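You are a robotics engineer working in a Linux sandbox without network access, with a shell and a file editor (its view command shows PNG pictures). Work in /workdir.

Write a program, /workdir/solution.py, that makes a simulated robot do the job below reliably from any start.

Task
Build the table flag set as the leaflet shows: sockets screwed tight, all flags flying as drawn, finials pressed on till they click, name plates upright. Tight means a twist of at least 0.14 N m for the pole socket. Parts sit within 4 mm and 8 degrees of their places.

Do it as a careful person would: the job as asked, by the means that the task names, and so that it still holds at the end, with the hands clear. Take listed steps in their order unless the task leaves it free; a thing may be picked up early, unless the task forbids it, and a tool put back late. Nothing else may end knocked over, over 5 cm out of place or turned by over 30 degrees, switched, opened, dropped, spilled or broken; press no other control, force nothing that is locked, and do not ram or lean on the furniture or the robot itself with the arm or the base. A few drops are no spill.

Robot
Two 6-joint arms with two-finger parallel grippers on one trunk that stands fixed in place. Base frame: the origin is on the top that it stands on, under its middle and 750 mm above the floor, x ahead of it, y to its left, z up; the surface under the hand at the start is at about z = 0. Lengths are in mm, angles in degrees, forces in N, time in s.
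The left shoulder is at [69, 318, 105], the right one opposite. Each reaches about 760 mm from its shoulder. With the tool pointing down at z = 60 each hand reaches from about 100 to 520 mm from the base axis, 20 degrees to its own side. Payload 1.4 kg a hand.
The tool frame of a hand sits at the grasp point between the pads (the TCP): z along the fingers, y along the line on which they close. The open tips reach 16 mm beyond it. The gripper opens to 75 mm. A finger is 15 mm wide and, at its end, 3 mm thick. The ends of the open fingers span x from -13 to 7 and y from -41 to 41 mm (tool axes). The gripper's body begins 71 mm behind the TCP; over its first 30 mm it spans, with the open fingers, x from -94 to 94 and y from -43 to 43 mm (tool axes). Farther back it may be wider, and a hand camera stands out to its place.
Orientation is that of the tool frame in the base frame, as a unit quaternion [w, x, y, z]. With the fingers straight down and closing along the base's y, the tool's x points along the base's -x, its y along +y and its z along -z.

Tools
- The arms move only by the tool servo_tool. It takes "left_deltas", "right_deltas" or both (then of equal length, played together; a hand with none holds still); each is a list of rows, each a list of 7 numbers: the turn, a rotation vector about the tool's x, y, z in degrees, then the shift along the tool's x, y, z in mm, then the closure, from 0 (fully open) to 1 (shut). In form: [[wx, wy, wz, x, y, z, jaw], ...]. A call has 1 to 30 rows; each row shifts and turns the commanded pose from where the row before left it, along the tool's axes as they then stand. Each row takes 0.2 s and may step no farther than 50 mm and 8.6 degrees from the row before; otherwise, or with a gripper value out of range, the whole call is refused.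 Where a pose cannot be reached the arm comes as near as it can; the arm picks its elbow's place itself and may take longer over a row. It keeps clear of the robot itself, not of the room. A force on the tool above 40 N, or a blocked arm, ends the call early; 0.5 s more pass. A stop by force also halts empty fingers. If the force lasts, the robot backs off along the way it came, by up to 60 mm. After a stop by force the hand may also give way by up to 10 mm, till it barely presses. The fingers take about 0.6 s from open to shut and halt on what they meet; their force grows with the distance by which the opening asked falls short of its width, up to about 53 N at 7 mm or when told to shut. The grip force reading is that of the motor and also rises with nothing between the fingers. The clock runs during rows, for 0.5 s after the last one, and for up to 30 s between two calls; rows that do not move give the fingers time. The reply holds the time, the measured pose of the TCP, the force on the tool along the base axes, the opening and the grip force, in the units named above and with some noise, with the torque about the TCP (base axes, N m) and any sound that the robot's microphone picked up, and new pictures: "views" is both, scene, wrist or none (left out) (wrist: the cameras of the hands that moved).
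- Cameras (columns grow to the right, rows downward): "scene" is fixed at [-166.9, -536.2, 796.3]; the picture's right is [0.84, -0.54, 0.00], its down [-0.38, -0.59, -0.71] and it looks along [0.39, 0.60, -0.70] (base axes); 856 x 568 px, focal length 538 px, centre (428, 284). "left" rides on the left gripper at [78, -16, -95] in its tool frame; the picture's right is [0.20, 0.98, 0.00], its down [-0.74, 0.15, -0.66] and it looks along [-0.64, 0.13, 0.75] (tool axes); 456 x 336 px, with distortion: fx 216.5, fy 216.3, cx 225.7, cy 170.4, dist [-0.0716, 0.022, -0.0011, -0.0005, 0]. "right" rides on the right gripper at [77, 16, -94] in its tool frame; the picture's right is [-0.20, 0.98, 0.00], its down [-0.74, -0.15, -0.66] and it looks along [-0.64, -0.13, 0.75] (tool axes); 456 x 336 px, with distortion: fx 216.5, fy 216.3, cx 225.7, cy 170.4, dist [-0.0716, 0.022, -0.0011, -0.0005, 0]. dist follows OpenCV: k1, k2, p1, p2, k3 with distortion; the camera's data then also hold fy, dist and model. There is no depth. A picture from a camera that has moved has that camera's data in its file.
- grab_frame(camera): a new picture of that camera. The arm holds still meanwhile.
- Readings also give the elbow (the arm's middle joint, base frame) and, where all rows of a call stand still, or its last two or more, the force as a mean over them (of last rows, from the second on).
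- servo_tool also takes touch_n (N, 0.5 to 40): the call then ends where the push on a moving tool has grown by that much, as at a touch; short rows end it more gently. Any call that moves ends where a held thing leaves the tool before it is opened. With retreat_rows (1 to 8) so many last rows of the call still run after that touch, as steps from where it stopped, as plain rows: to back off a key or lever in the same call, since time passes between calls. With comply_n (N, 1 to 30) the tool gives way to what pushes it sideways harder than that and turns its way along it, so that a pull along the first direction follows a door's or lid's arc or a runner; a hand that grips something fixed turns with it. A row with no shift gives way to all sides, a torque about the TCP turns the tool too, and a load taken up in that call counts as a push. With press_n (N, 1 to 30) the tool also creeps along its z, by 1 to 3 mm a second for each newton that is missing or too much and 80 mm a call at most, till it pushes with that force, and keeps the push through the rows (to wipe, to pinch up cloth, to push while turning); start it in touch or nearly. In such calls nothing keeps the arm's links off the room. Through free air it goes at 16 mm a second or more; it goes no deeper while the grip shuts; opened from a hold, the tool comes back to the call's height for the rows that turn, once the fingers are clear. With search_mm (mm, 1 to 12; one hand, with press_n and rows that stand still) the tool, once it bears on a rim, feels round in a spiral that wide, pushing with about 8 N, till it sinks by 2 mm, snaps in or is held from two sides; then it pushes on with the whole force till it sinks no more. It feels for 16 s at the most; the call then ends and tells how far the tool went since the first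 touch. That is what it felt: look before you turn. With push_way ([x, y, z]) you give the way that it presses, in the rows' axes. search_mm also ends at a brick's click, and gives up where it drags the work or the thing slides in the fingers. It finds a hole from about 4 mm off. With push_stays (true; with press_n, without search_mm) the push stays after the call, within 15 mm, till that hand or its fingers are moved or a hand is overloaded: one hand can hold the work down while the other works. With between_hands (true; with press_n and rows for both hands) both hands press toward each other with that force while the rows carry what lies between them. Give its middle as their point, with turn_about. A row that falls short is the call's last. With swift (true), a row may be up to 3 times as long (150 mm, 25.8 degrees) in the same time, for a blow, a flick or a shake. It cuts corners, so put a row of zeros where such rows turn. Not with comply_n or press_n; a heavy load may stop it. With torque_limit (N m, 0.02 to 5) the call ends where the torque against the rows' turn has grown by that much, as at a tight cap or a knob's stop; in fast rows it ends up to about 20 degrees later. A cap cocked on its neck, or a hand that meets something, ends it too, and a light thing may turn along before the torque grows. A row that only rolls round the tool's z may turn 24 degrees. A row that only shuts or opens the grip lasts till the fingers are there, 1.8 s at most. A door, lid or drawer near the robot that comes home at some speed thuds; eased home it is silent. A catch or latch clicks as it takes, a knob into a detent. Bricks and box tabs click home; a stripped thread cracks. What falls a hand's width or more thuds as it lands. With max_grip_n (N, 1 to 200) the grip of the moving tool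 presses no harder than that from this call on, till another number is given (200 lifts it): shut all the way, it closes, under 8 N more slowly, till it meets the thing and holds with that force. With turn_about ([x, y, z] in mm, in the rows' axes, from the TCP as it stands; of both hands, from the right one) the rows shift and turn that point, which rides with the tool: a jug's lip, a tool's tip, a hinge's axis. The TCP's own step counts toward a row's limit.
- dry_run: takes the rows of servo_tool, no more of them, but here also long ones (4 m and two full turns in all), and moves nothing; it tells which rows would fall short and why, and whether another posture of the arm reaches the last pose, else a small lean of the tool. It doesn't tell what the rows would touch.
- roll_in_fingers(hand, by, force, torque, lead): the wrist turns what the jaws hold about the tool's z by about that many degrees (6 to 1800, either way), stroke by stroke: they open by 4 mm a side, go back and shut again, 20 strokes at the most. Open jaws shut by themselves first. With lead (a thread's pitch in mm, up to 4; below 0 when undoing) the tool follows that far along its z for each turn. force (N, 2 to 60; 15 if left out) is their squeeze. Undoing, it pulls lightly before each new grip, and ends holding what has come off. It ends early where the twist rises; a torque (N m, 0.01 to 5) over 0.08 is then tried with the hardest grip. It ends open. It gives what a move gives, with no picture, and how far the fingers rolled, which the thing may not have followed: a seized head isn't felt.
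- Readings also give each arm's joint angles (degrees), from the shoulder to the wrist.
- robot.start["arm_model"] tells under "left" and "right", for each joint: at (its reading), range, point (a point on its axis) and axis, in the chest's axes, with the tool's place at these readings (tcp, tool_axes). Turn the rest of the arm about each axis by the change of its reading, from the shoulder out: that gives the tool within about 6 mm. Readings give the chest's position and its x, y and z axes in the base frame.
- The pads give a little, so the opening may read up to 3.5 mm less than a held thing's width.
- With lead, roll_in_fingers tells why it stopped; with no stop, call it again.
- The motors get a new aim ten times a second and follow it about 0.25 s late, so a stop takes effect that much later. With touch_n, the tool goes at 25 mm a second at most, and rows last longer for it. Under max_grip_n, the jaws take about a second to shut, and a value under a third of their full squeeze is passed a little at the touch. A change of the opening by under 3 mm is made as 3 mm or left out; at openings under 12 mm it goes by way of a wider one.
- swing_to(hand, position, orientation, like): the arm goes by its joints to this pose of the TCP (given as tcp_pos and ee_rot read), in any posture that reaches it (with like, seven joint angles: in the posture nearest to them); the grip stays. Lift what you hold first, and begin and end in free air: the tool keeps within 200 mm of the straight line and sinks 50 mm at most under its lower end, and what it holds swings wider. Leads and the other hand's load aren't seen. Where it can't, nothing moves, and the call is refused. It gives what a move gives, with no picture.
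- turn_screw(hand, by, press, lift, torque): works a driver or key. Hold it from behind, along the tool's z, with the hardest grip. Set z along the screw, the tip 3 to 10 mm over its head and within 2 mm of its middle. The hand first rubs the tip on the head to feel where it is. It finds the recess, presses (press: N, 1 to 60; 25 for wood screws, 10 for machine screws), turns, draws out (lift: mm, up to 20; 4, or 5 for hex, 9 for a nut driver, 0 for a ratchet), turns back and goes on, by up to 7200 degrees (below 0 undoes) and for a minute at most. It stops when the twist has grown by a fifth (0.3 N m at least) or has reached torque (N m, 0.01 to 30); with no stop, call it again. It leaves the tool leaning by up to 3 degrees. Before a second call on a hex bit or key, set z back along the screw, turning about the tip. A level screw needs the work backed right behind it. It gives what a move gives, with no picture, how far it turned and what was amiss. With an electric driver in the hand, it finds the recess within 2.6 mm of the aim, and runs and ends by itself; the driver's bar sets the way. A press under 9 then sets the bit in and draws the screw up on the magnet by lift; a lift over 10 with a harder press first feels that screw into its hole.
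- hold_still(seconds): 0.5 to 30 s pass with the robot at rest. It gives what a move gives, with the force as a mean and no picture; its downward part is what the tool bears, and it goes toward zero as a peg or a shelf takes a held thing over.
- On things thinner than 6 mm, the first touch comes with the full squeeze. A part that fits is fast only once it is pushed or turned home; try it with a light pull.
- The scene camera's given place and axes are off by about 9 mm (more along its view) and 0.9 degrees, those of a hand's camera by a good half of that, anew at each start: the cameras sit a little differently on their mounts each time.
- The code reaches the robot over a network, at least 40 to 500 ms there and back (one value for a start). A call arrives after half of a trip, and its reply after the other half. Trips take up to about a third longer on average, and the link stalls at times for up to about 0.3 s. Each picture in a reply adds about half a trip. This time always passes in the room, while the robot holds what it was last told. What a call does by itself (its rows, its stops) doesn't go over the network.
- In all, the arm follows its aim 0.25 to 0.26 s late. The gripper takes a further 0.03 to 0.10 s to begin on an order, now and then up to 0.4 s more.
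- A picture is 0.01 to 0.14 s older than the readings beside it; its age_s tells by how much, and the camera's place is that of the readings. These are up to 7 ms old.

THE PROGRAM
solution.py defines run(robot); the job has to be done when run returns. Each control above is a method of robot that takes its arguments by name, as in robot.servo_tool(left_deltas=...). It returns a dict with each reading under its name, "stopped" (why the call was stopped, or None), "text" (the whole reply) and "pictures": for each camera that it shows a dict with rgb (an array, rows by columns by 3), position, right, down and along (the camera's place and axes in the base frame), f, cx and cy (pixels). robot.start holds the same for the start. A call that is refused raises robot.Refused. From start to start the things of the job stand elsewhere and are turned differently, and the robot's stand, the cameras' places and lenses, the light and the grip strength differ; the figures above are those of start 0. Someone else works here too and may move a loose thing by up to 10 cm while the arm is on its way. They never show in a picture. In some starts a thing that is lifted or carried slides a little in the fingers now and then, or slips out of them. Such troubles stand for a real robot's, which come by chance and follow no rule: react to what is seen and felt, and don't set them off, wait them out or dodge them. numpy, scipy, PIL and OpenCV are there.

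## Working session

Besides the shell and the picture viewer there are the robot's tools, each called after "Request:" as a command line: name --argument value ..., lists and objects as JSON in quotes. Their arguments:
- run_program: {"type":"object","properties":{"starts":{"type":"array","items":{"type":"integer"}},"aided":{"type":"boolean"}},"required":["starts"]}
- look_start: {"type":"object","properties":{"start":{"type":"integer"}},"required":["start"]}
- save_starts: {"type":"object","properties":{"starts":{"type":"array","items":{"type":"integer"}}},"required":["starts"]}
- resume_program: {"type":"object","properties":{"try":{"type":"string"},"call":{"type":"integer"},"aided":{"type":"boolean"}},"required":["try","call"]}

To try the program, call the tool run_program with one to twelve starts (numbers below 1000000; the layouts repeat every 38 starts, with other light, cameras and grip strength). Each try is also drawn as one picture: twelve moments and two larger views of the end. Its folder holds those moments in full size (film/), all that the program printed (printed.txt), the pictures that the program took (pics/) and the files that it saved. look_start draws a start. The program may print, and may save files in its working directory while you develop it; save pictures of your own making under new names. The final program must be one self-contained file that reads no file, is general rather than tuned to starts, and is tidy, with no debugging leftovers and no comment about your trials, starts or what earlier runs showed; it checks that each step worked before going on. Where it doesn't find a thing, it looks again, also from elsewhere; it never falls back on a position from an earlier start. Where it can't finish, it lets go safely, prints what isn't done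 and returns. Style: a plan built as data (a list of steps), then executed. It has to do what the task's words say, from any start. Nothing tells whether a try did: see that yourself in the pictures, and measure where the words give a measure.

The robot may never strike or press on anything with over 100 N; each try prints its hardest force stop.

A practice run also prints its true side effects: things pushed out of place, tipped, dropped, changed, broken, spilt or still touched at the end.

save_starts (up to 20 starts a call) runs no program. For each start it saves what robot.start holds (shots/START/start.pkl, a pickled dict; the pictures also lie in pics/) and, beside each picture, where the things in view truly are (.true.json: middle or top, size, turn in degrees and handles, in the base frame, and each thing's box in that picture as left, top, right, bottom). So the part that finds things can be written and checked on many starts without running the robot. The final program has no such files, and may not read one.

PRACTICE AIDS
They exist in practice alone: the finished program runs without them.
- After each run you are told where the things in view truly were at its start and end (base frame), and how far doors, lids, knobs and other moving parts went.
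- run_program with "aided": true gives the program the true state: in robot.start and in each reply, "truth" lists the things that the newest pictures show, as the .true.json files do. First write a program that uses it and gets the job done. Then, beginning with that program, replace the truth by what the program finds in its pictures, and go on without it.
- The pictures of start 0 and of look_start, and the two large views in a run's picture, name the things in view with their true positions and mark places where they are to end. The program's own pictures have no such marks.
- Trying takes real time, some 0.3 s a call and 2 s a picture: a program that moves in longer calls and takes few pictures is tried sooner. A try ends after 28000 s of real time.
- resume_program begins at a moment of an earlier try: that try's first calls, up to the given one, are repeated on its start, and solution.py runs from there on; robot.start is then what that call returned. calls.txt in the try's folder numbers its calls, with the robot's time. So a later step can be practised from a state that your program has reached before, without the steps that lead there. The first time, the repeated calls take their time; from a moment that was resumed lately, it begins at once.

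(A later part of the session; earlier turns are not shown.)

```bash
cd /workdir && cat src/j_moves.py src/k_stock.py dev.py build.py lg.py t18.py x1.py; cat show.py mont.py truth.py; sed -n 1,40p shapefit.py
```

```text
# ---------------------------------------------------------------- choosing how to hold and move a part

APPROACH = 40.0  # the straight last stretch to a grip, along the fingers
NEEDED = 4.0  # the least room for the hand at its work; the fingertips may come nearer


class Grips:
    """The ways to hold a kind of part: the tool's poses in the part's frame, and what each costs.

    The pads meet the part at (x, 0, height), depth beyond the TCP. The tool leans by tilt from the part's z, toward a heading."""

    def __init__(self, kind, width, opening, force, cost, xs, heights, headings, tilts, depths, tip_room=0.3):
        self.kind, self.width, self.opening, self.force, self.tip_room = kind, width, opening, force, tip_room
        x, height, towards, tilt, depth = grid(xs, heights, headings, tilts, depths)
        tools = shift(x, 0, height) @ turn(Z, towards) @ turn(Y, 180 - tilt) @ shift(0.3 * (TIP - depth), 0, -depth)
        part, free = Thing(kind, np.eye(4)), np.ones(len(tools), bool)
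        for gap, back in ((width, 0), (opening, 0), (opening, 12), (opening, 30)):
            balls = moved_balls(tools[free] @ shift(z=-back), gripper_balls(1, gap))
            room = part.distance(balls[..., :3].reshape(-1, 3)).reshape(balls.shape[:2]) - balls[..., 3]
            free[free] = (room.min(1) > -0.45) & (room[:, 2 * len(FINGER_BALLS):].min(1) > 5)
        self.tools, self.costs = tools[free], (cost(x, height, tilt, depth) + np.zeros(len(x)))[free]


@dataclass
class Move:
    cost: float
    arm: Arm
    grips: Grips
    grasp: np.ndarray
    goal: np.ndarray


def work_hand(arm, grips):
    """The gripper's balls as it opens for a grip, shrunk toward the tips by what these may come nearer."""
    balls = arm.hand(grips.opening, load=False)
    balls[:, 3] -= np.interp(balls[:, 2], (-30, 5), (0, NEEDED - grips.tip_room))
    return balls


def reach_costs(arm, tools, rise):
    """What it costs to come near the joints' limits at these tool poses, on the way in and above them."""
    leeway = np.min([arm.leeway(arm.solve(T)) for T in (tools, tools @ shift(z=-APPROACH), shift(z=rise) @ tools)], 0)
    return np.where(leeway > 2.5, 2 * ramp(leeway, 16, 2) ** 2, np.inf)


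def room_costs(space, tools, rise):
    """What it costs to come near the things round about at these tool poses, on the way in and above them."""
    costs = np.zeros(len(tools))
    for T in (tools, tools @ shift(z=-APPROACH / 2), tools @ shift(z=-APPROACH), shift(z=rise / 2) @ tools, shift(z=rise) @ tools):
        alive = np.flatnonzero(np.isfinite(costs))
        if len(alive):
            room = space.clearance(np.nan_to_num(space.arm.solve(T[alive])))
            costs[alive] = np.maximum(costs[alive], np.where(room > NEEDED, 3 * ramp(room, 16, NEEDED) ** 2, np.inf))
    return costs


def pick_options(cell, arm, thing, grips, rise, skip=()):
    """The grips, cheapest first, by which an arm can take a thing and lift it by rise, with their costs."""
    tools = thing.pose @ grips.tools
    costs = grips.costs + reach_costs(arm, tools, rise) + 6 * np.abs(tools[:, 2, Y]) ** 2
    low = moved_balls(tools, work_hand(arm, grips)[::3])
    alive = np.flatnonzero(np.isfinite(costs) & ((low[..., 2] - low[..., 3]).min(1) > NEEDED))
    alive = alive[np.argsort(costs[alive])][:900]
    costs[alive] += room_costs(cell.space(arm, work_hand(arm, grips), [thing, *skip]), tools[alive], rise)
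    alive = alive[np.argsort(costs[alive])]
    alive = alive[np.isfinite(costs[alive])][:400]
    return grips.tools[alive], costs[alive]


def cheapest_move(cell, arm, thing, grips, grasps, costs, goals, goal_costs, rise, skip=()):
    """The best pair of one of the grasps and one of the goals, where the thing comes down from rise above it."""
    if not len(grasps) or not len(goals):
        return None
    goal, grasp = grid(np.arange(len(goals)), np.arange(len(grasps)))
    totals = costs[grasp] + (goal_costs + np.zeros(len(goals)))[goal]
    order, space, best = np.argsort(totals, kind="stable"), cell.space(arm, work_hand(arm, grips), [thing, *skip]), None
    for pairs in np.array_split(order, len(order) // 3000 + 1):
        if best is not None and totals[pairs[0]] > best.cost - 0.3:
            break
        tools = goals[goal[pairs]] @ grasps[grasp[pairs]]
        sums = totals[pairs] + reach_costs(arm, tools, rise)
        low = moved_balls(tools, space.hand[::3])
        alive = np.flatnonzero(np.isfinite(sums) & ((low[..., 2] - low[..., 3]).min(1) > NEEDED))
        for batch in np.array_split(alive[np.argsort(sums[alive])], len(alive) // 150 + 1):
            if not len(batch) or best is not None and sums[batch[0]] > best.cost - 0.3:
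                break
            full = sums[batch] + room_costs(space, tools[batch], rise)
            if full.min() < (np.inf if best is None else best.cost):
                pair = pairs[batch[full.argmin()]]
                best = Move(full.min(), arm, grips, grasps[grasp[pair]], goals[goal[pair]])
    return best


def cheapest(moves):
    return min((move for move in moves if move is not None), key=lambda move: move.cost, default=None)


def all_round(at, step=15):
    """A pose, turned to every heading about its own z."""
    return at @ turn(Z, np.arange(0, 360, step))


def squared_up(T):
    """The pose of a round part, turned about its own z till its y is level."""
    return T @ turn(Z, np.degrees(np.arctan2(T[2, Y], T[2, X]))) if lean(T) > 20 else T


# ---------------------------------------------------------------- taking stock

TABLE = np.array([(0, -750), (580, 750)])
SURE = 0.5  # the score from which a thing counts as found


def look_again(cell, point, views, distance=230):
    """One more view of a point, from a side that the given views don't have, if a camera can get there."""
    try:
        cell.views.append(cell.look_at(point, distance, apart_from=views))
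        return cell.views[-1:]
    except Trouble as trouble:
        print(trouble)
        return []


def find_for_sure(cell, kind, count, low, high):
    """So many things of a kind. Where they don't show clearly, the hands look closer, and then all over the area."""
    spots = [np.array([x, y, 10]) for x in np.linspace(low[0], high[0], 4)[1:-1] for y in np.arange(low[1] + 80, high[1], 160)]
    checked, extra = [], []
    for _ in range(len(spots) + 2 * count + 2):
        found = search(kind, cell.views, low, high, cell.others(), count)
        doubtful = [thing.middle() for thing in found if thing.score < SURE]
        if len(found) == count and not doubtful:
            return found
        fresh = [spot for spot in doubtful if sum(length(spot - old) < 40 for old in checked) < 2] or spots
        if not fresh:
            break
        checked.append(fresh.pop(0))
        extra += look_again(cell, checked[-1], extra[-1:])
    if len(found) < count or found[-1].score < 0.25:
        raise Trouble(f"not every {kind.name} is to be seen")
    return found


def furnish_boards(cell, boards):
    """Tells the two boards apart by what stands on them, and adds them with their poles and plates."""
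    def dressed(board, half_turn, kind, loads, places):
        stand = Thing(kind, board.pose @ turn(Z, half_turn), board.score)
        starts = [stand.pose @ shift(x, y, BOARD_TOP) for x, y in places]
        return [stand] + [fit_thing(load, start, best_views(cell.views, carry(start, [load.middle])[0], 40, 7), [stand], (2,) * 6, (5, 3, 2))
                          for load, start in zip(loads, starts)]

    for kind, loads, places in ((FLAG_BOARD, PLATES, RACKS), (POLE_BOARD, (POLE,) * 3, HOLDERS)):
        board, things = max(((board, dressed(board, half_turn, kind, loads, places)) for board in boards for half_turn in (0, 180)),
                            key=lambda choice: sum(thing.score for thing in choice[1]))
        boards.remove(board)
        cell.things += things


def take_stock(cell):
    """Calibrates the arms, and finds the parts and what stands round them."""
    points = cell.calibrate()
    cell.things += [*find_leaflet(points), *find_tray(cell.views)]
    cell.things += find_for_sure(cell, BASE, 1, *TABLE)
    flags = []
    for _ in FLAGS:
        rest = [kind for kind in FLAGS if kind not in [flag.kind for flag in flags]]
        flags += sorted((flag for kind in rest for flag in search(kind, cell.views, *TABLE, cell.others() + flags)), key=lambda flag: flag.score)[-1:]
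    cell.things += flags
    furnish_boards(cell, find_for_sure(cell, BOARD, 2, *TABLE))
    cell.change_frame(levelling(cell.all(BASE, POLE_BOARD, FLAG_BOARD)), cell.others(MAST, *FEET))
    cell.things.remove(UNSEEN)
    middle = cell.all(POLE_BOARD)[0].pose[:2, 3]
    for kind in (SOCKET, FINIAL):
        cell.things += find_for_sure(cell, kind, 3, middle - 250, middle + 250)
    for kind in FLAGS:
        if not any(flag.score > 0.7 * SURE for flag in cell.all(kind)):
            cell.things = cell.others(*cell.all(kind))
            middle = cell.all(FLAG_BOARD)[0].pose[:2, 3]
            cell.things += find_for_sure(cell, kind, 1, middle - 300, middle + 300)
# development helpers, appended to the program in practice runs only
import pickle,time,sys
np.set_printoptions(precision=2,suppress=True,linewidth=170)
class Logged:
    def __init__(s,robot): s.r=robot; s.start=robot.start; s.Refused=robot.Refused; s.log=[]; s.n=0; s.truth={}; s.see(robot.start)
    def see(s,r):
        tr=r.get('truth')
        if tr: s.last_truth=tr
    def __getattr__(s,name):
        if name.startswith('__'): raise AttributeError(name)
        def f(**k):
            r=getattr(s.r,name)(**k); s.n+=1; s.see(r)
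            s.log.append((name,k,{a:b for a,b in r.items() if a!='pictures'})); return r
        return f
VIEWS=[]
_look=Arm.look
def _logged_look(self):
    v=_look(self); v.call=self.robot.n; v.clock=self.reply['clock']; VIEWS.append(v); return v
Arm.look=_logged_look
def pack_view(v):
    d={k:getattr(v,k) for k in ('side','read','way','width','camera','tool','gains','call','clock')}; d['png']=cv2.imencode('.png',v.rgb)[1]; return d
def dump(cell,name='log.pkl',**more):
    pickle.dump(dict(calls=cell.robot.log,views=[pack_view(v) for v in VIEWS],builds=[(a.build.side,a.build.mount,a.build.values) for a in cell.arms],**more),open(name,'wb'))
def start_number():
    sys.path.insert(0,'/workdir'); import os,re
    return os.getcwd()
import sys,glob
def build(extra=(),out='solution.py'):
    s=''.join(open(f).read() for f in sorted(glob.glob('/workdir/src/*.py')))
    for f in extra: s+='\n\n'+open(f).read()
    open('/workdir/'+out,'w').write(s)
if __name__=='__main__':
    build(sys.argv[1:]); build((),'S.py')
import build; build.build((),'S.py')
from S import *
import S,pickle
np.set_printoptions(precision=2,suppress=True,linewidth=190)
def qm(q): return Rotation.from_quat(np.roll(q,-1)).as_matrix()
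def rd(r,h):
    a=r[h+'_joint angles']; m=-SIDES[h]; return np.array([m*a[0],a[1],a[3],a[4],m*(a[5]-90),m*a[6]])
def load(run): return pickle.load(open(f'/workdir/runs/{run}/log.pkl','rb'))
def aims(L,h):
    root=shift(60,300*SIDES[h]); T=None; out=[]
    for i,(n,k,r) in enumerate(L['calls']):
        if n=='swing_to' and k['hand']==h: T=pose(qm(k['orientation']),k['position']); out.append((i,0,solve_joints(root,T),rd(r,h),r))
        elif h+'_deltas' in k and T is not None:
            for row in k[h+'_deltas']: T=T@twist(row[3:6]+row[:3])
            out.append((i,len(k[h+'_deltas']),solve_joints(root,T),rd(r,h),r))
    return out
def unpack(d):
    v=View.__new__(View); v.__dict__.update(d); v.rgb=cv2.imdecode(d['png'],1); v.real=REAL; v.place(v.tool,v.camera,v.gains); return v
REAL=View(pickle.load(open('/workdir/shots/0/start.pkl','rb'))['pictures']['left']).real
RUNS=['010_start1','010_start3']+['011_start%d'%k for k in (7,12,18,25,34,36)]
def place(v,B):
    b=B[0 if v.side>0 else 1]; t=links(b.root,b.true_joints(v.read,v.way),b.tool)[6]; v.place(t,t@b.camera,v.gains)
def calibrated(run):
    import os
    L=load(run); V=[unpack(d) for d in L['views']]; f=f'/workdir/v/B_{run}.pkl'
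    if not os.path.exists(f):
        B=[Build(s,find_mount(s,[v for v in V[:28] if v.side==s])) for s in (1,-1)]
        for v in V: place(v,B)
        B,P,m=fit_builds(B,V[:28]); pickle.dump(([(b.side,b.mount,b.values) for b in B],P),open(f,'wb'))
    b,P=pickle.load(open(f,'rb')); B=[Build(*a) for a in b]
    for v in V: place(v,B)
    for s in (1,-1):
        g=np.float32(table_gains([v for v in V[:28] if v.side==s]))
        for v in V:
            if v.side==s: v.gains=g; v.maps={}
    return V,L['truth'],P,B
def sees(v,p,m=3):
    l=carry(inverse(v.camera),[p])[0]; u=to_pixels(l)
    return l[2]>40 and (np.abs(u-CENTRE)<CENTRE-12).all() and v.open_area(m)[int(u[1]),int(u[0])]
def crop(v,p,half,n=150):
    l=carry(inverse(v.camera),[p])[0]; c=to_pixels(l); h=half*FOCAL/l[2]; s=n/(2*h)
    im=np.clip(v.rgb*v.gains,0,255).astype(np.uint8)[...,::-1]
    return cv2.rotate(cv2.warpAffine(im,np.array([[s,0,-(c[0]-h)*s],[0,s,-(c[1]-h)*s]]),(n,n),flags=cv2.INTER_CUBIC),cv2.ROTATE_180)
from lg import *
import time,sys
from truth import things
class Dummy:
    start=pickle.load(open('/workdir/shots/0/start.pkl','rb'))
def offline_cell(run):
    V,T,P,B=calibrated(run); cell=Cell(Dummy()); cell.views=V[:28]
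    for a,b in zip(cell.arms,B): a.build=b; a.gains=[v.gains for v in V if v.side==a.side][0]; a.read=mirrored(PARKED,a.side)
    cell.calibrate=lambda:P
    def look_at(point,d,**k):
        rest=[v for v in V[28:] if v not in cell.views]; b=best_views(rest,point,10,1) if rest else []
        print('    look',point.round(),len(b))
        if not b: raise Trouble('')
        return cell.arms[b[0].side<0].place_view(b[0])
    cell.look_at=look_at; return cell,T
if __name__=='__main__':
  out={}
  for run in RUNS[int(sys.argv[1])::2]:
    cell,T=offline_cell(run); t0=time.process_time(); take_stock(cell); base=cell.all(BASE)[0]
    print(run,'cpu',time.process_time()-t0)
    tb=[t for t in T if 'base' in t['name']][0]; G=shift(*tb['centre'][:2])@turn(Z,tb['yaw'])@inverse(base.pose)
    for th in cell.things[3:]:
        key={'Chinese flag':'chinese','German flag':'german t','China plate':'china name','Germany plate':'germany name','pole':'flag pole'}.get(th.kind.name,th.kind.name); c=[t for t in T if key in t['name']]; m=carry(G,[th.middle()])[0]
        if c: t=min(c,key=lambda t:length(m-t['centre'])); print(f" {th.kind.name[:6]} {th.score:.2f} {length(m-t['centre']):.0f} {lean(th.pose)-t['tilt']:.0f}",end=';')
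        else: print(f" {th.kind.name} {th.score:.2f} z{th.pose[2,3]:.1f}",end=';')
    print(); out[run]=[(t.kind.name,t.pose) for t in cell.things[3:]]
  pickle.dump(out,open(f'v/found{sys.argv[1]}.pkl','wb'))
def layout_of(robot):
    import json,glob
    T=robot.start['truth']; T=T if isinstance(T,list) else sum([v if isinstance(v,list) else v['things'] for v in T.values()],[])
    sys.path.insert(0,'/workdir'); from truth import things
    mine={(t['name'],tuple(t['centre'])) for t in T}
    s=max(range(38),key=lambda s:len(mine&{(t['name'],tuple(t['centre'])) for t in things(s)}))
    out=things(s); out+=[t for t in T if not any(u['name']==t['name'] and length(np.subtract(u['centre'],t['centre']))<4 for u in out)]
    return s,out
def run(robot):
    robot=Logged(robot); cell=Cell(robot); s,T=layout_of(robot); print('layout',s,start_number()); points=None; tests=[]
    try:
        t=time.process_time(); views,points=cell.calibrate(); print('cpu',time.process_time()-t,'clock',cell.arms[1].reply['clock'])
        for a in cell.arms: print(a.name,a.build.zero,a.build.values[24:],a.gains)
        cell.things.remove(UNSEEN); cell.things.append(Thing('leaf',UNSEEN.solids[2:],np.eye(4)))
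        cell.things.append(Thing('floor',[box((100,600),(-800,800),(0,45))],np.eye(4)))
        P=np.array([t['centre'] for t in T if t['name']=='flag pole'])
        cell.things.append(Thing('tray',[box((130,600),(50,500),(0,150))],shift(0,P[:,1].min())))
        for p in P: cell.things.append(Thing('pole',[lathe([(0,12),(172,12)])],shift(p[0],p[1])))
        for t in T:
            if 'size' in t and t['size'][0]==98 and t['tilt']<30: cell.things.append(Thing('flag',[lathe([(0,55),(75,55)])],shift(*t['centre'][:2])))
        todo=[]
        by=lambda n:[np.array(t['centre']) for t in T if n in t['name']]
        for p in by('socket')[:2]+by('finial')[:2]: todo.append((p,165,55,2))
        todo.append((P[1]-[0,0,20],200,35,2)); b=by('base')[0]; todo.append((b,220,60,3))
        for p in by('table flag')+by('office'): todo.append((p,180,60,1))
        todo.append((by('plate')[0],180,45,2))
        for p,d,el,n in todo:
            got=[]
            for k in range(n):
                try: got.append(cell.look_at(p,d,apart_from=got,elevation=el,skip=[t for t in cell.things if t.name in('floor','flag')]))
                except Trouble as e: print(e); continue
                a=cell.arms[0 if got[-1].side>0 else 1]
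                if k==0:
                    goal=a.tool@twist(np.r_[cell.rng.normal(size=2)*3,-cell.rng.uniform(5,30),0,0,0])
                    try:
                        kind=len(tests)%3; seq=np.array([[1.8,-1.5,1.2,-.9,.6,-.3,0],[3,-2.6,2.2,-1.8,1.5,-1.2,1,-.8,.6,-.4,0],[1.5,-1.1,.7,-.3,0]][kind])
                        a.glide(goal); ms=[offset(a.tool,goal)[:3]]; r=a.build.read_joints(a.solve(goal),0); c=a.leads.mean(0)
                        for i in range(4):
                            a.servo(r+c+seq[:,None]*np.array([.35,.65,-.45,-.5,-.55,.45])); a.way=np.zeros(6); ms.append(offset(a.tool,goal)[:3]); c=c+.8*(r-a.read)
                        tests.append([kind,*length(np.array(ms))])
                    except Trouble as e: print(e)
        print(np.array(sorted(tests))); print('clock',a.reply['clock'],'cpu',time.process_time())
    finally: dump(cell,points=points,truth=T)
import sys,cv2
from mont import mont
# show.py out cols scale files...
out,cols,sc=sys.argv[1],int(sys.argv[2]),float(sys.argv[3])
ims=[]
for f in sys.argv[4:]:
    i=cv2.imread(f)
    if i.shape[1]==456: i=cv2.rotate(i,cv2.ROTATE_180)
    i=cv2.resize(i,None,fx=sc,fy=sc,interpolation=cv2.INTER_CUBIC if sc>1 else cv2.INTER_AREA)
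    cv2.putText(i,f.split('/')[-1][:-4],(5,18),0,.6,(0,255,255),1); ims.append(i)
cv2.imwrite(out,mont(ims,cols))
import cv2,numpy as np,sys
def mont(ims,cols):
    h=max(i.shape[0] for i in ims); w=max(i.shape[1] for i in ims)
    rows=(len(ims)+cols-1)//cols
    o=np.zeros((rows*h,cols*w,3),np.uint8)
    for k,i in enumerate(ims):
        o[k//cols*h:k//cols*h+i.shape[0],k%cols*w:k%cols*w+i.shape[1]]=i
    return o
import json,glob
def things(s):
    out=[]
    for c in ('scene','left','right'):
        for t in json.load(open(f'/workdir/shots/{s}/pics/000_{c}.true.json'))['things']:
            if not any(u['name']==t['name'] and u['centre']==t['centre'] for u in out): out.append(t)
    return out
from S import *
def hull_dist(corners,T,view,px):
    c=carry(inverse(view.camera)@T,corners)
    if c[:,2].min()<20: c=clip_near(c)
    u=to_pixels(c); r=u[cv2.convexHull(u.astype(np.float32),returnPoints=False)[:,0]]
    n=unit(np.roll(r,-1,0)-r)[:,::-1]*(1,-1)
    return (px@n.T-(r*n).sum(1)).max(1)
def shape_step(make,p,sig,p0,items,reach=2,blur=.7):
    """items: dicts views,T,prior,slack,(blockers),(sway). Returns new p; updates T."""
    sol=make(p); sols=[make(p+.2*np.eye(len(p))[k]) for k in range(len(p))]
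    H=np.diag(1/sig**2); g=-(p-p0)/sig**2; back=[]; E=[]
    for it in items:
        A=[];B=[];r=[];w=[]; nv=len(it['views'])
        for iv,v in enumerate(it['views']):
            o=trace(sol,it['T'],v,it.get('blockers',()))
            if len(o.points)<4: continue
            find_edges(o,sol,v,reach); b=o.strengths*np.exp(-.5*(o.edges/blur)**2); e=(b*o.edges).sum(1)/(b.sum(1)+1e-9)
            J=np.zeros((len(e),len(p)))
            for i in set(o.piece):
                m=o.piece==i; d0=hull_dist(sol[i].corners,it['T'],v,o.pixels[m])
                for k in range(len(p)):
                    if not np.allclose(sols[k][i].corners,sol[i].corners): J[m,k]=-(hull_dist(sols[k][i].corners,it['T'],v,o.pixels[m])-d0)/.2
            mo=outline_motion(o,it['T'],v); bb=np.zeros((len(e),6+3*nv)); bb[:,:6]=mo; bb[:,6+3*iv:9+3*iv]=mo[:,:3]
            A.append(J);B.append(bb);r.append(e);w.append(b.sum(1)/(b.sum(1)+.15))
        if not A: continue
        A,B,r,w=map(np.concatenate,(A,B,r,w)); W=np.r_[1/np.array(it['slack'],float)**2,[1/it.get('sway',.01)**2]*(3*nv)]
        N=np.linalg.inv((B.T*w)@B+np.diag(W)); gb=(B.T*w)@r-W*np.r_[offset(it['T'],it['prior']),np.zeros(3*nv)]; C=(A.T*w)@B
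        H+=(A.T*w)@A-C@N@C.T; g+=(A.T*w)@r-C@N@gb; back.append((it,N,gb,C)); E.append(np.sqrt((w*r*r).sum()/w.sum()))
    d=np.linalg.solve(H,g)
    for it,N,gb,C in back: it['T']=nudge(it['T'],(N@(gb-C.T@d))[:6])
    return p+d,np.sqrt(np.diag(np.linalg.inv(H))),np.mean(E)
def draw(v,things,s=3,roi=None,blockers=(),rot=True,pad=12,bright=1):
    im=v.rgb[...,::-1]; im=np.clip(im*float(bright),0,255).astype(np.uint8); os=[trace(sol,T,v,blockers).pixels for sol,T in things]; px=np.concatenate(os+[np.zeros((0,2))])
    if roi=='auto':
        if len(px)<3: return None
        c=(px.min(0)+px.max(0))/2; h=np.ptp(px,axis=0).max()/2+pad; n=s; s=n/(2*h); M=np.array([[s,0,-(c[0]-h)*s],[0,s,-(c[1]-h)*s]]); size=(n,n)
    else:
        x0,y0,x1,y1=roi or (0,0,*FRAME); M=np.array([[s,0,-x0*s],[0,s,-y0*s]],float); size=(int((x1-x0)*s),int((y1-y0)*s))
    im=cv2.warpAffine(im,M,size,flags=cv2.INTER_CUBIC)
    for u in px@M[:,:2].T+M[:,2]:
```

View /workdir/start0/pics/000_scene.png

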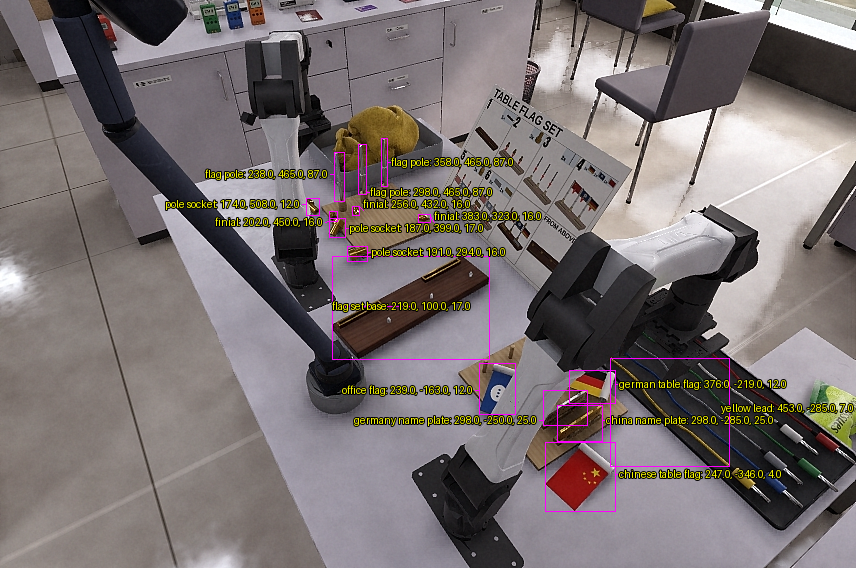

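```bash
cd /workdir && ls runs && python -c "
from truth import things
for s in (0,1,2):
    print(s)
    for t in things(s): print({k:v for k,v in t.items() if k!='box'})
"
```

```text
003_start0
004_start0
004_start16
005_start0
006_start0
007_start0
008_start0
009_start0
010_start1
010_start3
011_start12
011_start18
011_start25
011_start34
011_start36
011_start7
0
{'name': 'flag set base', 'centre': [219.0, 100.0, 17.0], 'size': [330.0, 90.0, 33.0], 'yaw': -174.0, 'tilt': 0, 'foot_top_z': [0.0, 33.0]}
{'name': 'flag pole', 'centre': [238.0, 465.0, 87.0], 'size': [14.0, 14.0, 158.0], 'yaw': -90.0, 'tilt': 0, 'foot_top_z': [8.0, 166.0]}
{'name': 'chinese table flag', 'centre': [247.0, -346.0, 4.0], 'size': [98.0, 15.0, 60.0], 'yaw': -171.0, 'tilt': 90, 'foot_top_z': [-7.0, 16.0]}
{'name': 'flag pole', 'centre': [298.0, 465.0, 87.0], 'size': [14.0, 14.0, 158.0], 'yaw': -90.0, 'tilt': 0, 'foot_top_z': [8.0, 166.0]}
{'name': 'office flag', 'centre': [239.0, -163.0, 12.0], 'size': [98.0, 15.0, 60.0], 'yaw': -144.0, 'tilt': 90, 'foot_top_z': [1.0, 24.0]}
{'name': 'flag pole', 'centre': [358.0, 465.0, 87.0], 'size': [14.0, 14.0, 158.0], 'yaw': -90.0, 'tilt': 0, 'foot_top_z': [8.0, 166.0]}
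{'name': 'german table flag', 'centre': [376.0, -219.0, 12.0], 'size': [98.0, 15.0, 60.0], 'yaw': 120.0, 'tilt': 90, 'foot_top_z': [1.0, 24.0]}
{'name': 'china name plate', 'centre': [298.0, -285.0, 25.0], 'size': [90.0, 4.0, 34.0], 'yaw': 0.0, 'tilt': 0, 'foot_top_z': [8.0, 42.0]}
{'name': 'germany name plate', 'centre': [298.0, -250.0, 25.0], 'size': [90.0, 4.0, 34.0], 'yaw': 0.0, 'tilt': 0, 'foot_top_z': [8.0, 42.0]}
{'name': 'pole socket', 'centre': [187.0, 399.0, 17.0], 'size': [28.0, 28.0, 38.0], 'yaw': -153.0, 'tilt': 120, 'foot_top_z': [-4.0, 39.0]}
{'name': 'finial', 'centre': [383.0, 323.0, 16.0], 'size': [17.0, 17.0, 28.0], 'yaw': 55.0, 'tilt': 86, 'foot_top_z': [5.0, 28.0]}
{'name': 'pole socket', 'centre': [174.0, 508.0, 12.0], 'size': [28.0, 28.0, 38.0], 'yaw': -162.0, 'tilt': 101, 'foot_top_z': [-8.0, 33.0]}
{'name': 'finial', 'centre': [202.0, 450.0, 16.0], 'size': [17.0, 17.0, 28.0], 'yaw': -22.0, 'tilt': 86, 'foot_top_z': [5.0, 28.0]}
{'name': 'pole socket', 'centre': [191.0, 294.0, 16.0], 'size': [28.0, 28.0, 38.0], 'yaw': 174.0, 'tilt': 83, 'foot_top_z': [0.0, 32.0]}
{'name': 'finial', 'centre': [256.0, 432.0, 16.0], 'size': [17.0, 17.0, 28.0], 'yaw': -6.0, 'tilt': 86, 'foot_top_z': [5.0, 28.0]}
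{'name': 'yellow lead', 'centre': [453.0, -285.0, 7.0], 'corners': [[453.0, -462.0, 11.0], [453.0, -462.0, 11.0], [453.0, -108.0, 11.0], [453.0, -108.0, 11.0]], 'top_z': 11.0}
1
{'name': 'flag set base', 'centre': [275.0, 12.0, 17.0], 'size': [330.0, 90.0, 33.0], 'yaw': -11.0, 'tilt': 0, 'foot_top_z': [0.0, 33.0]}
{'name': 'flag pole', 'centre': [288.0, 365.0, 87.0], 'size': [14.0, 14.0, 158.0], 'yaw': -90.0, 'tilt': 0, 'foot_top_z': [8.0, 166.0]}
{'name': 'chinese table flag', 'centre': [410.0, -263.0, 12.0], 'size': [98.0, 15.0, 60.0], 'yaw': -45.0, 'tilt': 90, 'foot_top_z': [1.0, 24.0]}
{'name': 'flag pole', 'centre': [348.0, 365.0, 87.0], 'size': [14.0, 14.0, 158.0], 'yaw': -90.0, 'tilt': 0, 'foot_top_z': [8.0, 166.0]}
{'name': 'office flag', 'centre': [252.0, -185.0, 9.0], 'size': [98.0, 15.0, 60.0], 'yaw': -121.0, 'tilt': 91, 'foot_top_z': [0.0, 18.0]}
{'name': 'flag pole', 'centre': [408.0, 365.0, 87.0], 'size': [14.0, 14.0, 158.0], 'yaw': -90.0, 'tilt': 0, 'foot_top_z': [8.0, 166.0]}
{'name': 'german table flag', 'centre': [348.0, -252.0, 37.0], 'size': [98.0, 15.0, 60.0], 'yaw': -90.0, 'tilt': 1, 'foot_top_z': [6.0, 68.0]}
{'name': 'china name plate', 'centre': [348.0, -385.0, 25.0], 'size': [90.0, 4.0, 34.0], 'yaw': 0.0, 'tilt': 0, 'foot_top_z': [8.0, 42.0]}
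{'name': 'germany name plate', 'centre': [348.0, -350.0, 25.0], 'size': [90.0, 4.0, 34.0], 'yaw': 0.0, 'tilt': 0, 'foot_top_z': [8.0, 42.0]}
{'name': 'pole socket', 'centre': [362.0, 282.0, 20.0], 'size': [28.0, 28.0, 38.0], 'yaw': 97.0, 'tilt': 101, 'foot_top_z': [0.0, 41.0]}
{'name': 'finial', 'centre': [307.0, 431.0, 8.0], 'size': [17.0, 17.0, 28.0], 'yaw': -62.0, 'tilt': 106, 'foot_top_z': [-6.0, 22.0]}
{'name': 'pole socket', 'centre': [457.0, 192.0, 16.0], 'size': [28.0, 28.0, 38.0], 'yaw': -7.0, 'tilt': 84, 'foot_top_z': [0.0, 32.0]}
{'name': 'finial', 'centre': [385.0, 207.0, 16.0], 'size': [17.0, 17.0, 28.0], 'yaw': -125.0, 'tilt': 86, 'foot_top_z': [5.0, 28.0]}
{'name': 'pole socket', 'centre': [447.0, 260.0, 22.0], 'size': [28.0, 28.0, 38.0], 'yaw': 57.0, 'tilt': 90, 'foot_top_z': [4.0, 39.0]}
{'name': 'finial', 'centre': [232.0, 227.0, 8.0], 'size': [17.0, 17.0, 28.0], 'yaw': 34.0, 'tilt': 87, 'foot_top_z': [-2.0, 19.0]}
{'name': 'pole board', 'centre': [348.0, 295.0, 18.0], 'size': [220.0, 200.0, 36.0], 'yaw': -90.0, 'tilt': 0, 'foot_top_z': [0.0, 36.0]}
2
{'name': 'flag set base', 'centre': [268.0, -5.0, 17.0], 'size': [330.0, 90.0, 33.0], 'yaw': -62.0, 'tilt': 0, 'foot_top_z': [0.0, 33.0]}
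{'name': 'flag pole', 'centre': [288.0, 365.0, 87.0], 'size': [14.0, 14.0, 158.0], 'yaw': -90.0, 'tilt': 0, 'foot_top_z': [8.0, 166.0]}
{'name': 'chinese table flag', 'centre': [435.0, -152.0, 8.0], 'size': [98.0, 15.0, 60.0], 'yaw': -105.0, 'tilt': 90, 'foot_top_z': [0.0, 17.0]}
{'name': 'flag pole', 'centre': [348.0, 365.0, 87.0], 'size': [14.0, 14.0, 158.0], 'yaw': -90.0, 'tilt': 0, 'foot_top_z': [8.0, 166.0]}
{'name': 'office flag', 'centre': [249.0, -225.0, 9.0], 'size': [98.0, 15.0, 60.0], 'yaw': -36.0, 'tilt': 91, 'foot_top_z': [0.0, 18.0]}
{'name': 'flag pole', 'centre': [408.0, 365.0, 87.0], 'size': [14.0, 14.0, 158.0], 'yaw': -90.0, 'tilt': 0, 'foot_top_z': [8.0, 166.0]}
{'name': 'german table flag', 'centre': [425.0, -286.0, 12.0], 'size': [98.0, 15.0, 60.0], 'yaw': -154.0, 'tilt': 89, 'foot_top_z': [1.0, 23.0]}
{'name': 'china name plate', 'centre': [348.0, -385.0, 25.0], 'size': [90.0, 4.0, 34.0], 'yaw': 0.0, 'tilt': 0, 'foot_top_z': [8.0, 42.0]}
{'name': 'germany name plate', 'centre': [348.0, -350.0, 25.0], 'size': [90.0, 4.0, 34.0], 'yaw': 0.0, 'tilt': 0, 'foot_top_z': [8.0, 42.0]}
{'name': 'pole socket', 'centre': [344.0, 188.0, 19.0], 'size': [28.0, 28.0, 38.0], 'yaw': -97.0, 'tilt': 113, 'foot_top_z': [-1.0, 39.0]}
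{'name': 'finial', 'centre': [376.0, 245.0, 16.0], 'size': [17.0, 17.0, 28.0], 'yaw': -135.0, 'tilt': 86, 'foot_top_z': [5.0, 28.0]}
{'name': 'pole socket', 'centre': [324.0, 294.0, 22.0], 'size': [28.0, 28.0, 38.0], 'yaw': 115.0, 'tilt': 90, 'foot_top_z': [4.0, 39.0]}
{'name': 'finial', 'centre': [255.0, 336.0, 16.0], 'size': [17.0, 17.0, 28.0], 'yaw': 79.0, 'tilt': 83, 'foot_top_z': [4.0, 28.0]}
{'name': 'pole socket', 'centre': [239.0, 419.0, 14.0], 'size': [28.0, 28.0, 38.0], 'yaw': 102.0, 'tilt': 90, 'foot_top_z': [-4.0, 31.0]}
{'name': 'finial', 'centre': [264.0, 219.0, 16.0], 'size': [17.0, 17.0, 28.0], 'yaw': 27.0, 'tilt': 86, 'foot_top_z': [5.0, 28.0]}
{'name': 'pole board', 'centre': [348.0, 295.0, 18.0], 'size': [220.0, 200.0, 36.0], 'yaw': -90.0, 'tilt': 0, 'foot_top_z': [0.0, 36.0]}
```

```bash
cd /workdir && python - <<'EOF'
import re
s=open('src/j_moves.py').read()
old=s[s.index("    def __init__(self, kind, width"):s.index("@dataclass")]
new='''    def __init__(self, kind, width, opening, force, cost, xs, heights, headings, tilts, depths, tip_room=0.3):
        self.kind, self.width, self.opening, self.force, self.tip_room = kind, width, opening, force, tip_room
        x, height, tilt, depth = grid(xs, heights, tilts, depths)
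        self.tools, self.costs, free = np.zeros((0, 4, 4)), np.zeros(0), None
        for towards in headings:
            tools = shift(x, 0, height) @ turn(Z, towards) @ turn(Y, 180 - tilt) @ shift(0.3 * (TIP - depth), 0, -depth)
            if free is None or abs(kind.size[X] - kind.size[Y]) > 1:
                free = self.fitting(tools)
            self.tools = np.concatenate([self.tools, tools[free]])
            self.costs = np.concatenate([self.costs, (cost(x, height, tilt, depth) + np.zeros(len(x)))[free]])

    def fitting(self, tools):
        """At which of the tool poses nothing but the pads meets the part."""
        part, free = Thing(self.kind, np.eye(4)), np.ones(len(tools), bool)
        for gap, back in ((self.width, 0), (self.opening, 0), (self.opening, 12), (self.opening, 30)):
            balls = moved_balls(tools[free] @ shift(z=-back), gripper_balls(1, gap))
            room = part.distance(balls[..., :3].reshape(-1, 3)).reshape(balls.shape[:2]) - balls[..., 3]
            free[free] = (room.min(1) > -0.45) & (room[:, 2 * len(FINGER_BALLS):].min(1) > 5)
        return free


'''
s=s.replace(old,new)
open('src/j_moves.py','w').write(s)
EOF
cat > dev.py <<'EOF'
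# development helpers, appended to the program in practice runs only
import pickle,time,sys,os,glob,json,io,traceback
np.set_printoptions(precision=2,suppress=True,linewidth=170)
class Logged:
    def __init__(s,robot): s.r=robot; s.start=robot.start; s.Refused=robot.Refused; s.log=[]; s.n=0; s.last=robot.start; s.truth=robot.start.get('truth')
    def __getattr__(s,name):
        if name.startswith('__'): raise AttributeError(name)
        def f(**k):
            r=getattr(s.r,name)(**k)
            if name!='dry_run': s.n+=1; s.last=r
            if r.get('truth'): s.truth=r['truth']
            s.log.append((name,k,{a:b for a,b in r.items() if a!='pictures'})); return r
        return f
_look=Arm.look
def _logged_look(self):
    v=_look(self); v.call=self.robot.n; v.clock=self.reply['clock']; save_view(v,self); return v
Arm.look=_logged_look
def save_view(v,arm):
    d={k:getattr(v,k) for k in ('side','read','way','width','camera','tool','gains','call','clock')}; d['png']=cv2.imencode('.png',v.rgb)[1]
    d['things']=[(t.kind.name,t.pose.copy(),t is arm.held) for t in CELL[0].things[3:]] if CELL else []; d['truth']=arm.robot.truth
    os.makedirs('views',exist_ok=True); pickle.dump(d,open(f'views/{v.call:04d}.pkl','wb'))
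CELL=[]
def _named():
    out={}
    for k,v in globals().items():
        if isinstance(v,type) and v.__module__==Arm.__module__ or isinstance(v,(Kind,Thing,Grips)): out[k]=v
        elif isinstance(v,(tuple,list)) and v and isinstance(v[0],(Kind,Thing,Grips)): out.update({f'{k}{i}':x for i,x in enumerate(v)})
    return out
def checkpoint(cell,index,label,state=None):
    ids={id(v):k for k,v in _named().items()}; ids[id(cell.robot)]='robot'
    class P(pickle.Pickler):
        def persistent_id(s,o): return ids.get(id(o))
    r=cell.robot.last
    for a in cell.arms: a.reply={k:v for k,v in a.reply.items() if k!='pictures'}
    with open(f'ck_{cell.robot.n:04d}.pkl','wb') as f:
        pickle.dump((r['clock'],list(r['left_joint angles'])+list(r['right_joint angles']),cell.robot.n,index,label),f); P(f).dump((cell,state))
    print(f'== ck {cell.robot.n} clock {r["clock"]:.0f} cpu {time.process_time():.0f} next {index} {label}')
def restore(robot):
    r=robot.start; me=np.array(list(r['left_joint angles'])+list(r['right_joint angles'])); best=None
    for fn in sorted(glob.glob('/workdir/runs/*/ck_*.pkl')):
        try: c,q,n,i,l=pickle.load(open(fn,'rb'))
        except Exception: continue
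        d=abs(c-r['clock'])*.2+np.abs(me-q).max()
        if best is None or d<=best[0]: best=(d,fn)
    named=_named(); named['robot']=robot
    class U(pickle.Unpickler):
        def persistent_load(s,k): return named[k]
    with open(best[1],'rb') as f:
        c,q,n,i,l=pickle.load(f); cell,state=U(f).load()
    robot.n=n; print('resumed',best,i,l)
    for a in cell.arms: a.take_readings(r)
    return cell,i,state
def begin(robot):
    robot=Logged(robot)
    cell,i,state=restore(robot) if robot.start['clock']>5 else (Cell(robot),0,None)
    CELL.append(cell); return cell,i,state
def finish(cell):
    pickle.dump(dict(calls=cell.robot.log),open('log.pkl','wb')); print('end clock',cell.robot.last['clock'],'cpu',round(time.process_time()),'calls',cell.robot.n)
def truths(cell,*names):
    T=cell.robot.truth or []
    if not isinstance(T,list): T=sum([v if isinstance(v,list) else v['things'] for v in T.values()],[])
    out=[]
    for t in T:
        if any(n in t['name'] for n in names) and 'yaw' in t:
            s=(t['name'],t['centre'],t['yaw'],t['tilt'])
            if s not in out: out.append(s)
    return out
EOF
python - <<'EOF'
import pickle
L=pickle.load(open('/workdir/runs/011_start7/log.pkl','rb'))
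n,k,r=L['calls'][40]
print(n,k.keys()); print(r.keys()); print(r['text'][:1500])
for n,k,r in L['calls'][40:44]: print(type(r.get('truth')), str(r.get('truth'))[:300])
EOF
head -5 /workdir/runs/011_start7/calls.txt; ls /workdir/runs/011_start7; du -sh /workdir/runs; df -h /workdir | tail -1
```

```text
servo_tool dict_keys(['right_deltas'])
dict_keys(['stopped', 'text', 'clock', 'left_tcp_pos', 'left_ee_rot', 'left_wrist_force', 'left_wrist_torque', 'left_gripper_width', 'left_grasp_force', 'left_joint angles', 'left_elbow', 'right_tcp_pos', 'right_ee_rot', 'right_wrist_force', 'right_wrist_torque', 'right_gripper_width', 'right_grasp_force', 'right_joint angles', 'right_elbow', "right joints allow a turn about the tool's z of", 'chest position', 'chest axes', 'truth'])
clock: 88.6
left_tcp_pos: [274.2, 422.0, 341.6]
left_ee_rot: [0.426, -0.231, 0.868, 0.112]
left_wrist_force: [-1.0, 0.4, -2.2]
left_wrist_torque: [-0.05, 0.01, -0.04]
left_gripper_width: 74.9
left_grasp_force: 0.0
left_joint angles: [-29.7, -25.4, 0.0, 83.6, 69.6, 90.0, 0.2]
left_elbow: [-21.0, 254.1, 344.1]
right_tcp_pos: [281.6, -147.8, 237.7]
right_ee_rot: [-0.088, 0.942, -0.202, 0.252]
right_wrist_force: [1.8, 1.2, 2.5]
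right_wrist_torque: [-0.05, 0.0, -0.05]
right_gripper_width: 74.9
right_grasp_force: 0.1
right_joint angles: [57.6, -21.3, 0.0, 106.9, 73.6, 113.5, -102.6]
right_elbow: [19.1, -364.0, 351.1]
right joints allow a turn about the tool's z of: [240.0, -10.0]
chest position: [0.1, -0.1, 105.0]
chest axes: [[1.0, 0.0, 0.0], [0.0, 1.0, 0.0], [0.0, 0.0, 1.0]]
<class 'list'> [{'name': 'flag set base', 'centre': [281.0, -149.0, 17.0], 'size': [330.0, 90.0, 33.0], 'yaw': 178.0, 'tilt': 0, 'foot_top_z': [0.0, 33.0]}, {'name': 'flag pole', 'centre': [288.0, 165.0, 87.0], 'size': [14.0, 14.0, 158.0], 'yaw': -90.0, 'tilt': 0, 'foot_top_z': [8.0, 166.0]}, {'name': 'chinese tab
<class 'list'> [{'name': 'flag set base', 'centre': [281.0, -149.0, 17.0], 'size': [330.0, 90.0, 33.0], 'yaw': 178.0, 'tilt': 0, 'foot_top_z': [0.0, 33.0]}, {'name': 'flag pole', 'centre': [288.0, 165.0, 87.0], 'size': [14.0, 14.0, 158.0], 'yaw': -90.0, 'tilt': 0, 'foot_top_z': [8.0, 166.0]}, {'name': 'chinese tab
<class 'list'> [{'name': 'flag set base', 'centre': [281.0, -149.0, 17.0], 'size': [330.0, 90.0, 33.0], 'yaw': 178.0, 'tilt': 0, 'foot_top_z': [0.0, 33.0]}, {'name': 'flag pole', 'centre': [288.0, 165.0, 87.0], 'size': [14.0, 14.0, 158.0], 'yaw': -90.0, 'tilt': 0, 'foot_top_z': [8.0, 166.0]}, {'name': 'chinese tab
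<class 'list'> [{'name': 'flag set base', 'centre': [281.0, -149.0, 17.0], 'size': [330.0, 90.0, 33.0], 'yaw': 178.0, 'tilt': 0, 'foot_top_z': [0.0, 33.0]}, {'name': 'flag pole', 'centre': [288.0, 165.0, 87.0], 'size': [14.0, 14.0, 158.0], 'yaw': -90.0, 'tilt': 0, 'foot_top_z': [8.0, 166.0]}, {'name': 'chinese tab
1 2.2 s servo_tool
2 3.0 s swing_to
3 5.2 s servo_tool
4 6.0 s swing_to
5 8.6 s servo_tool
calls.txt
film
film.png
log.pkl
pics
printed.txt
solution.py
496M	/workdir/runs
/dev/vda        252G  2.5G   79G   4% /
```

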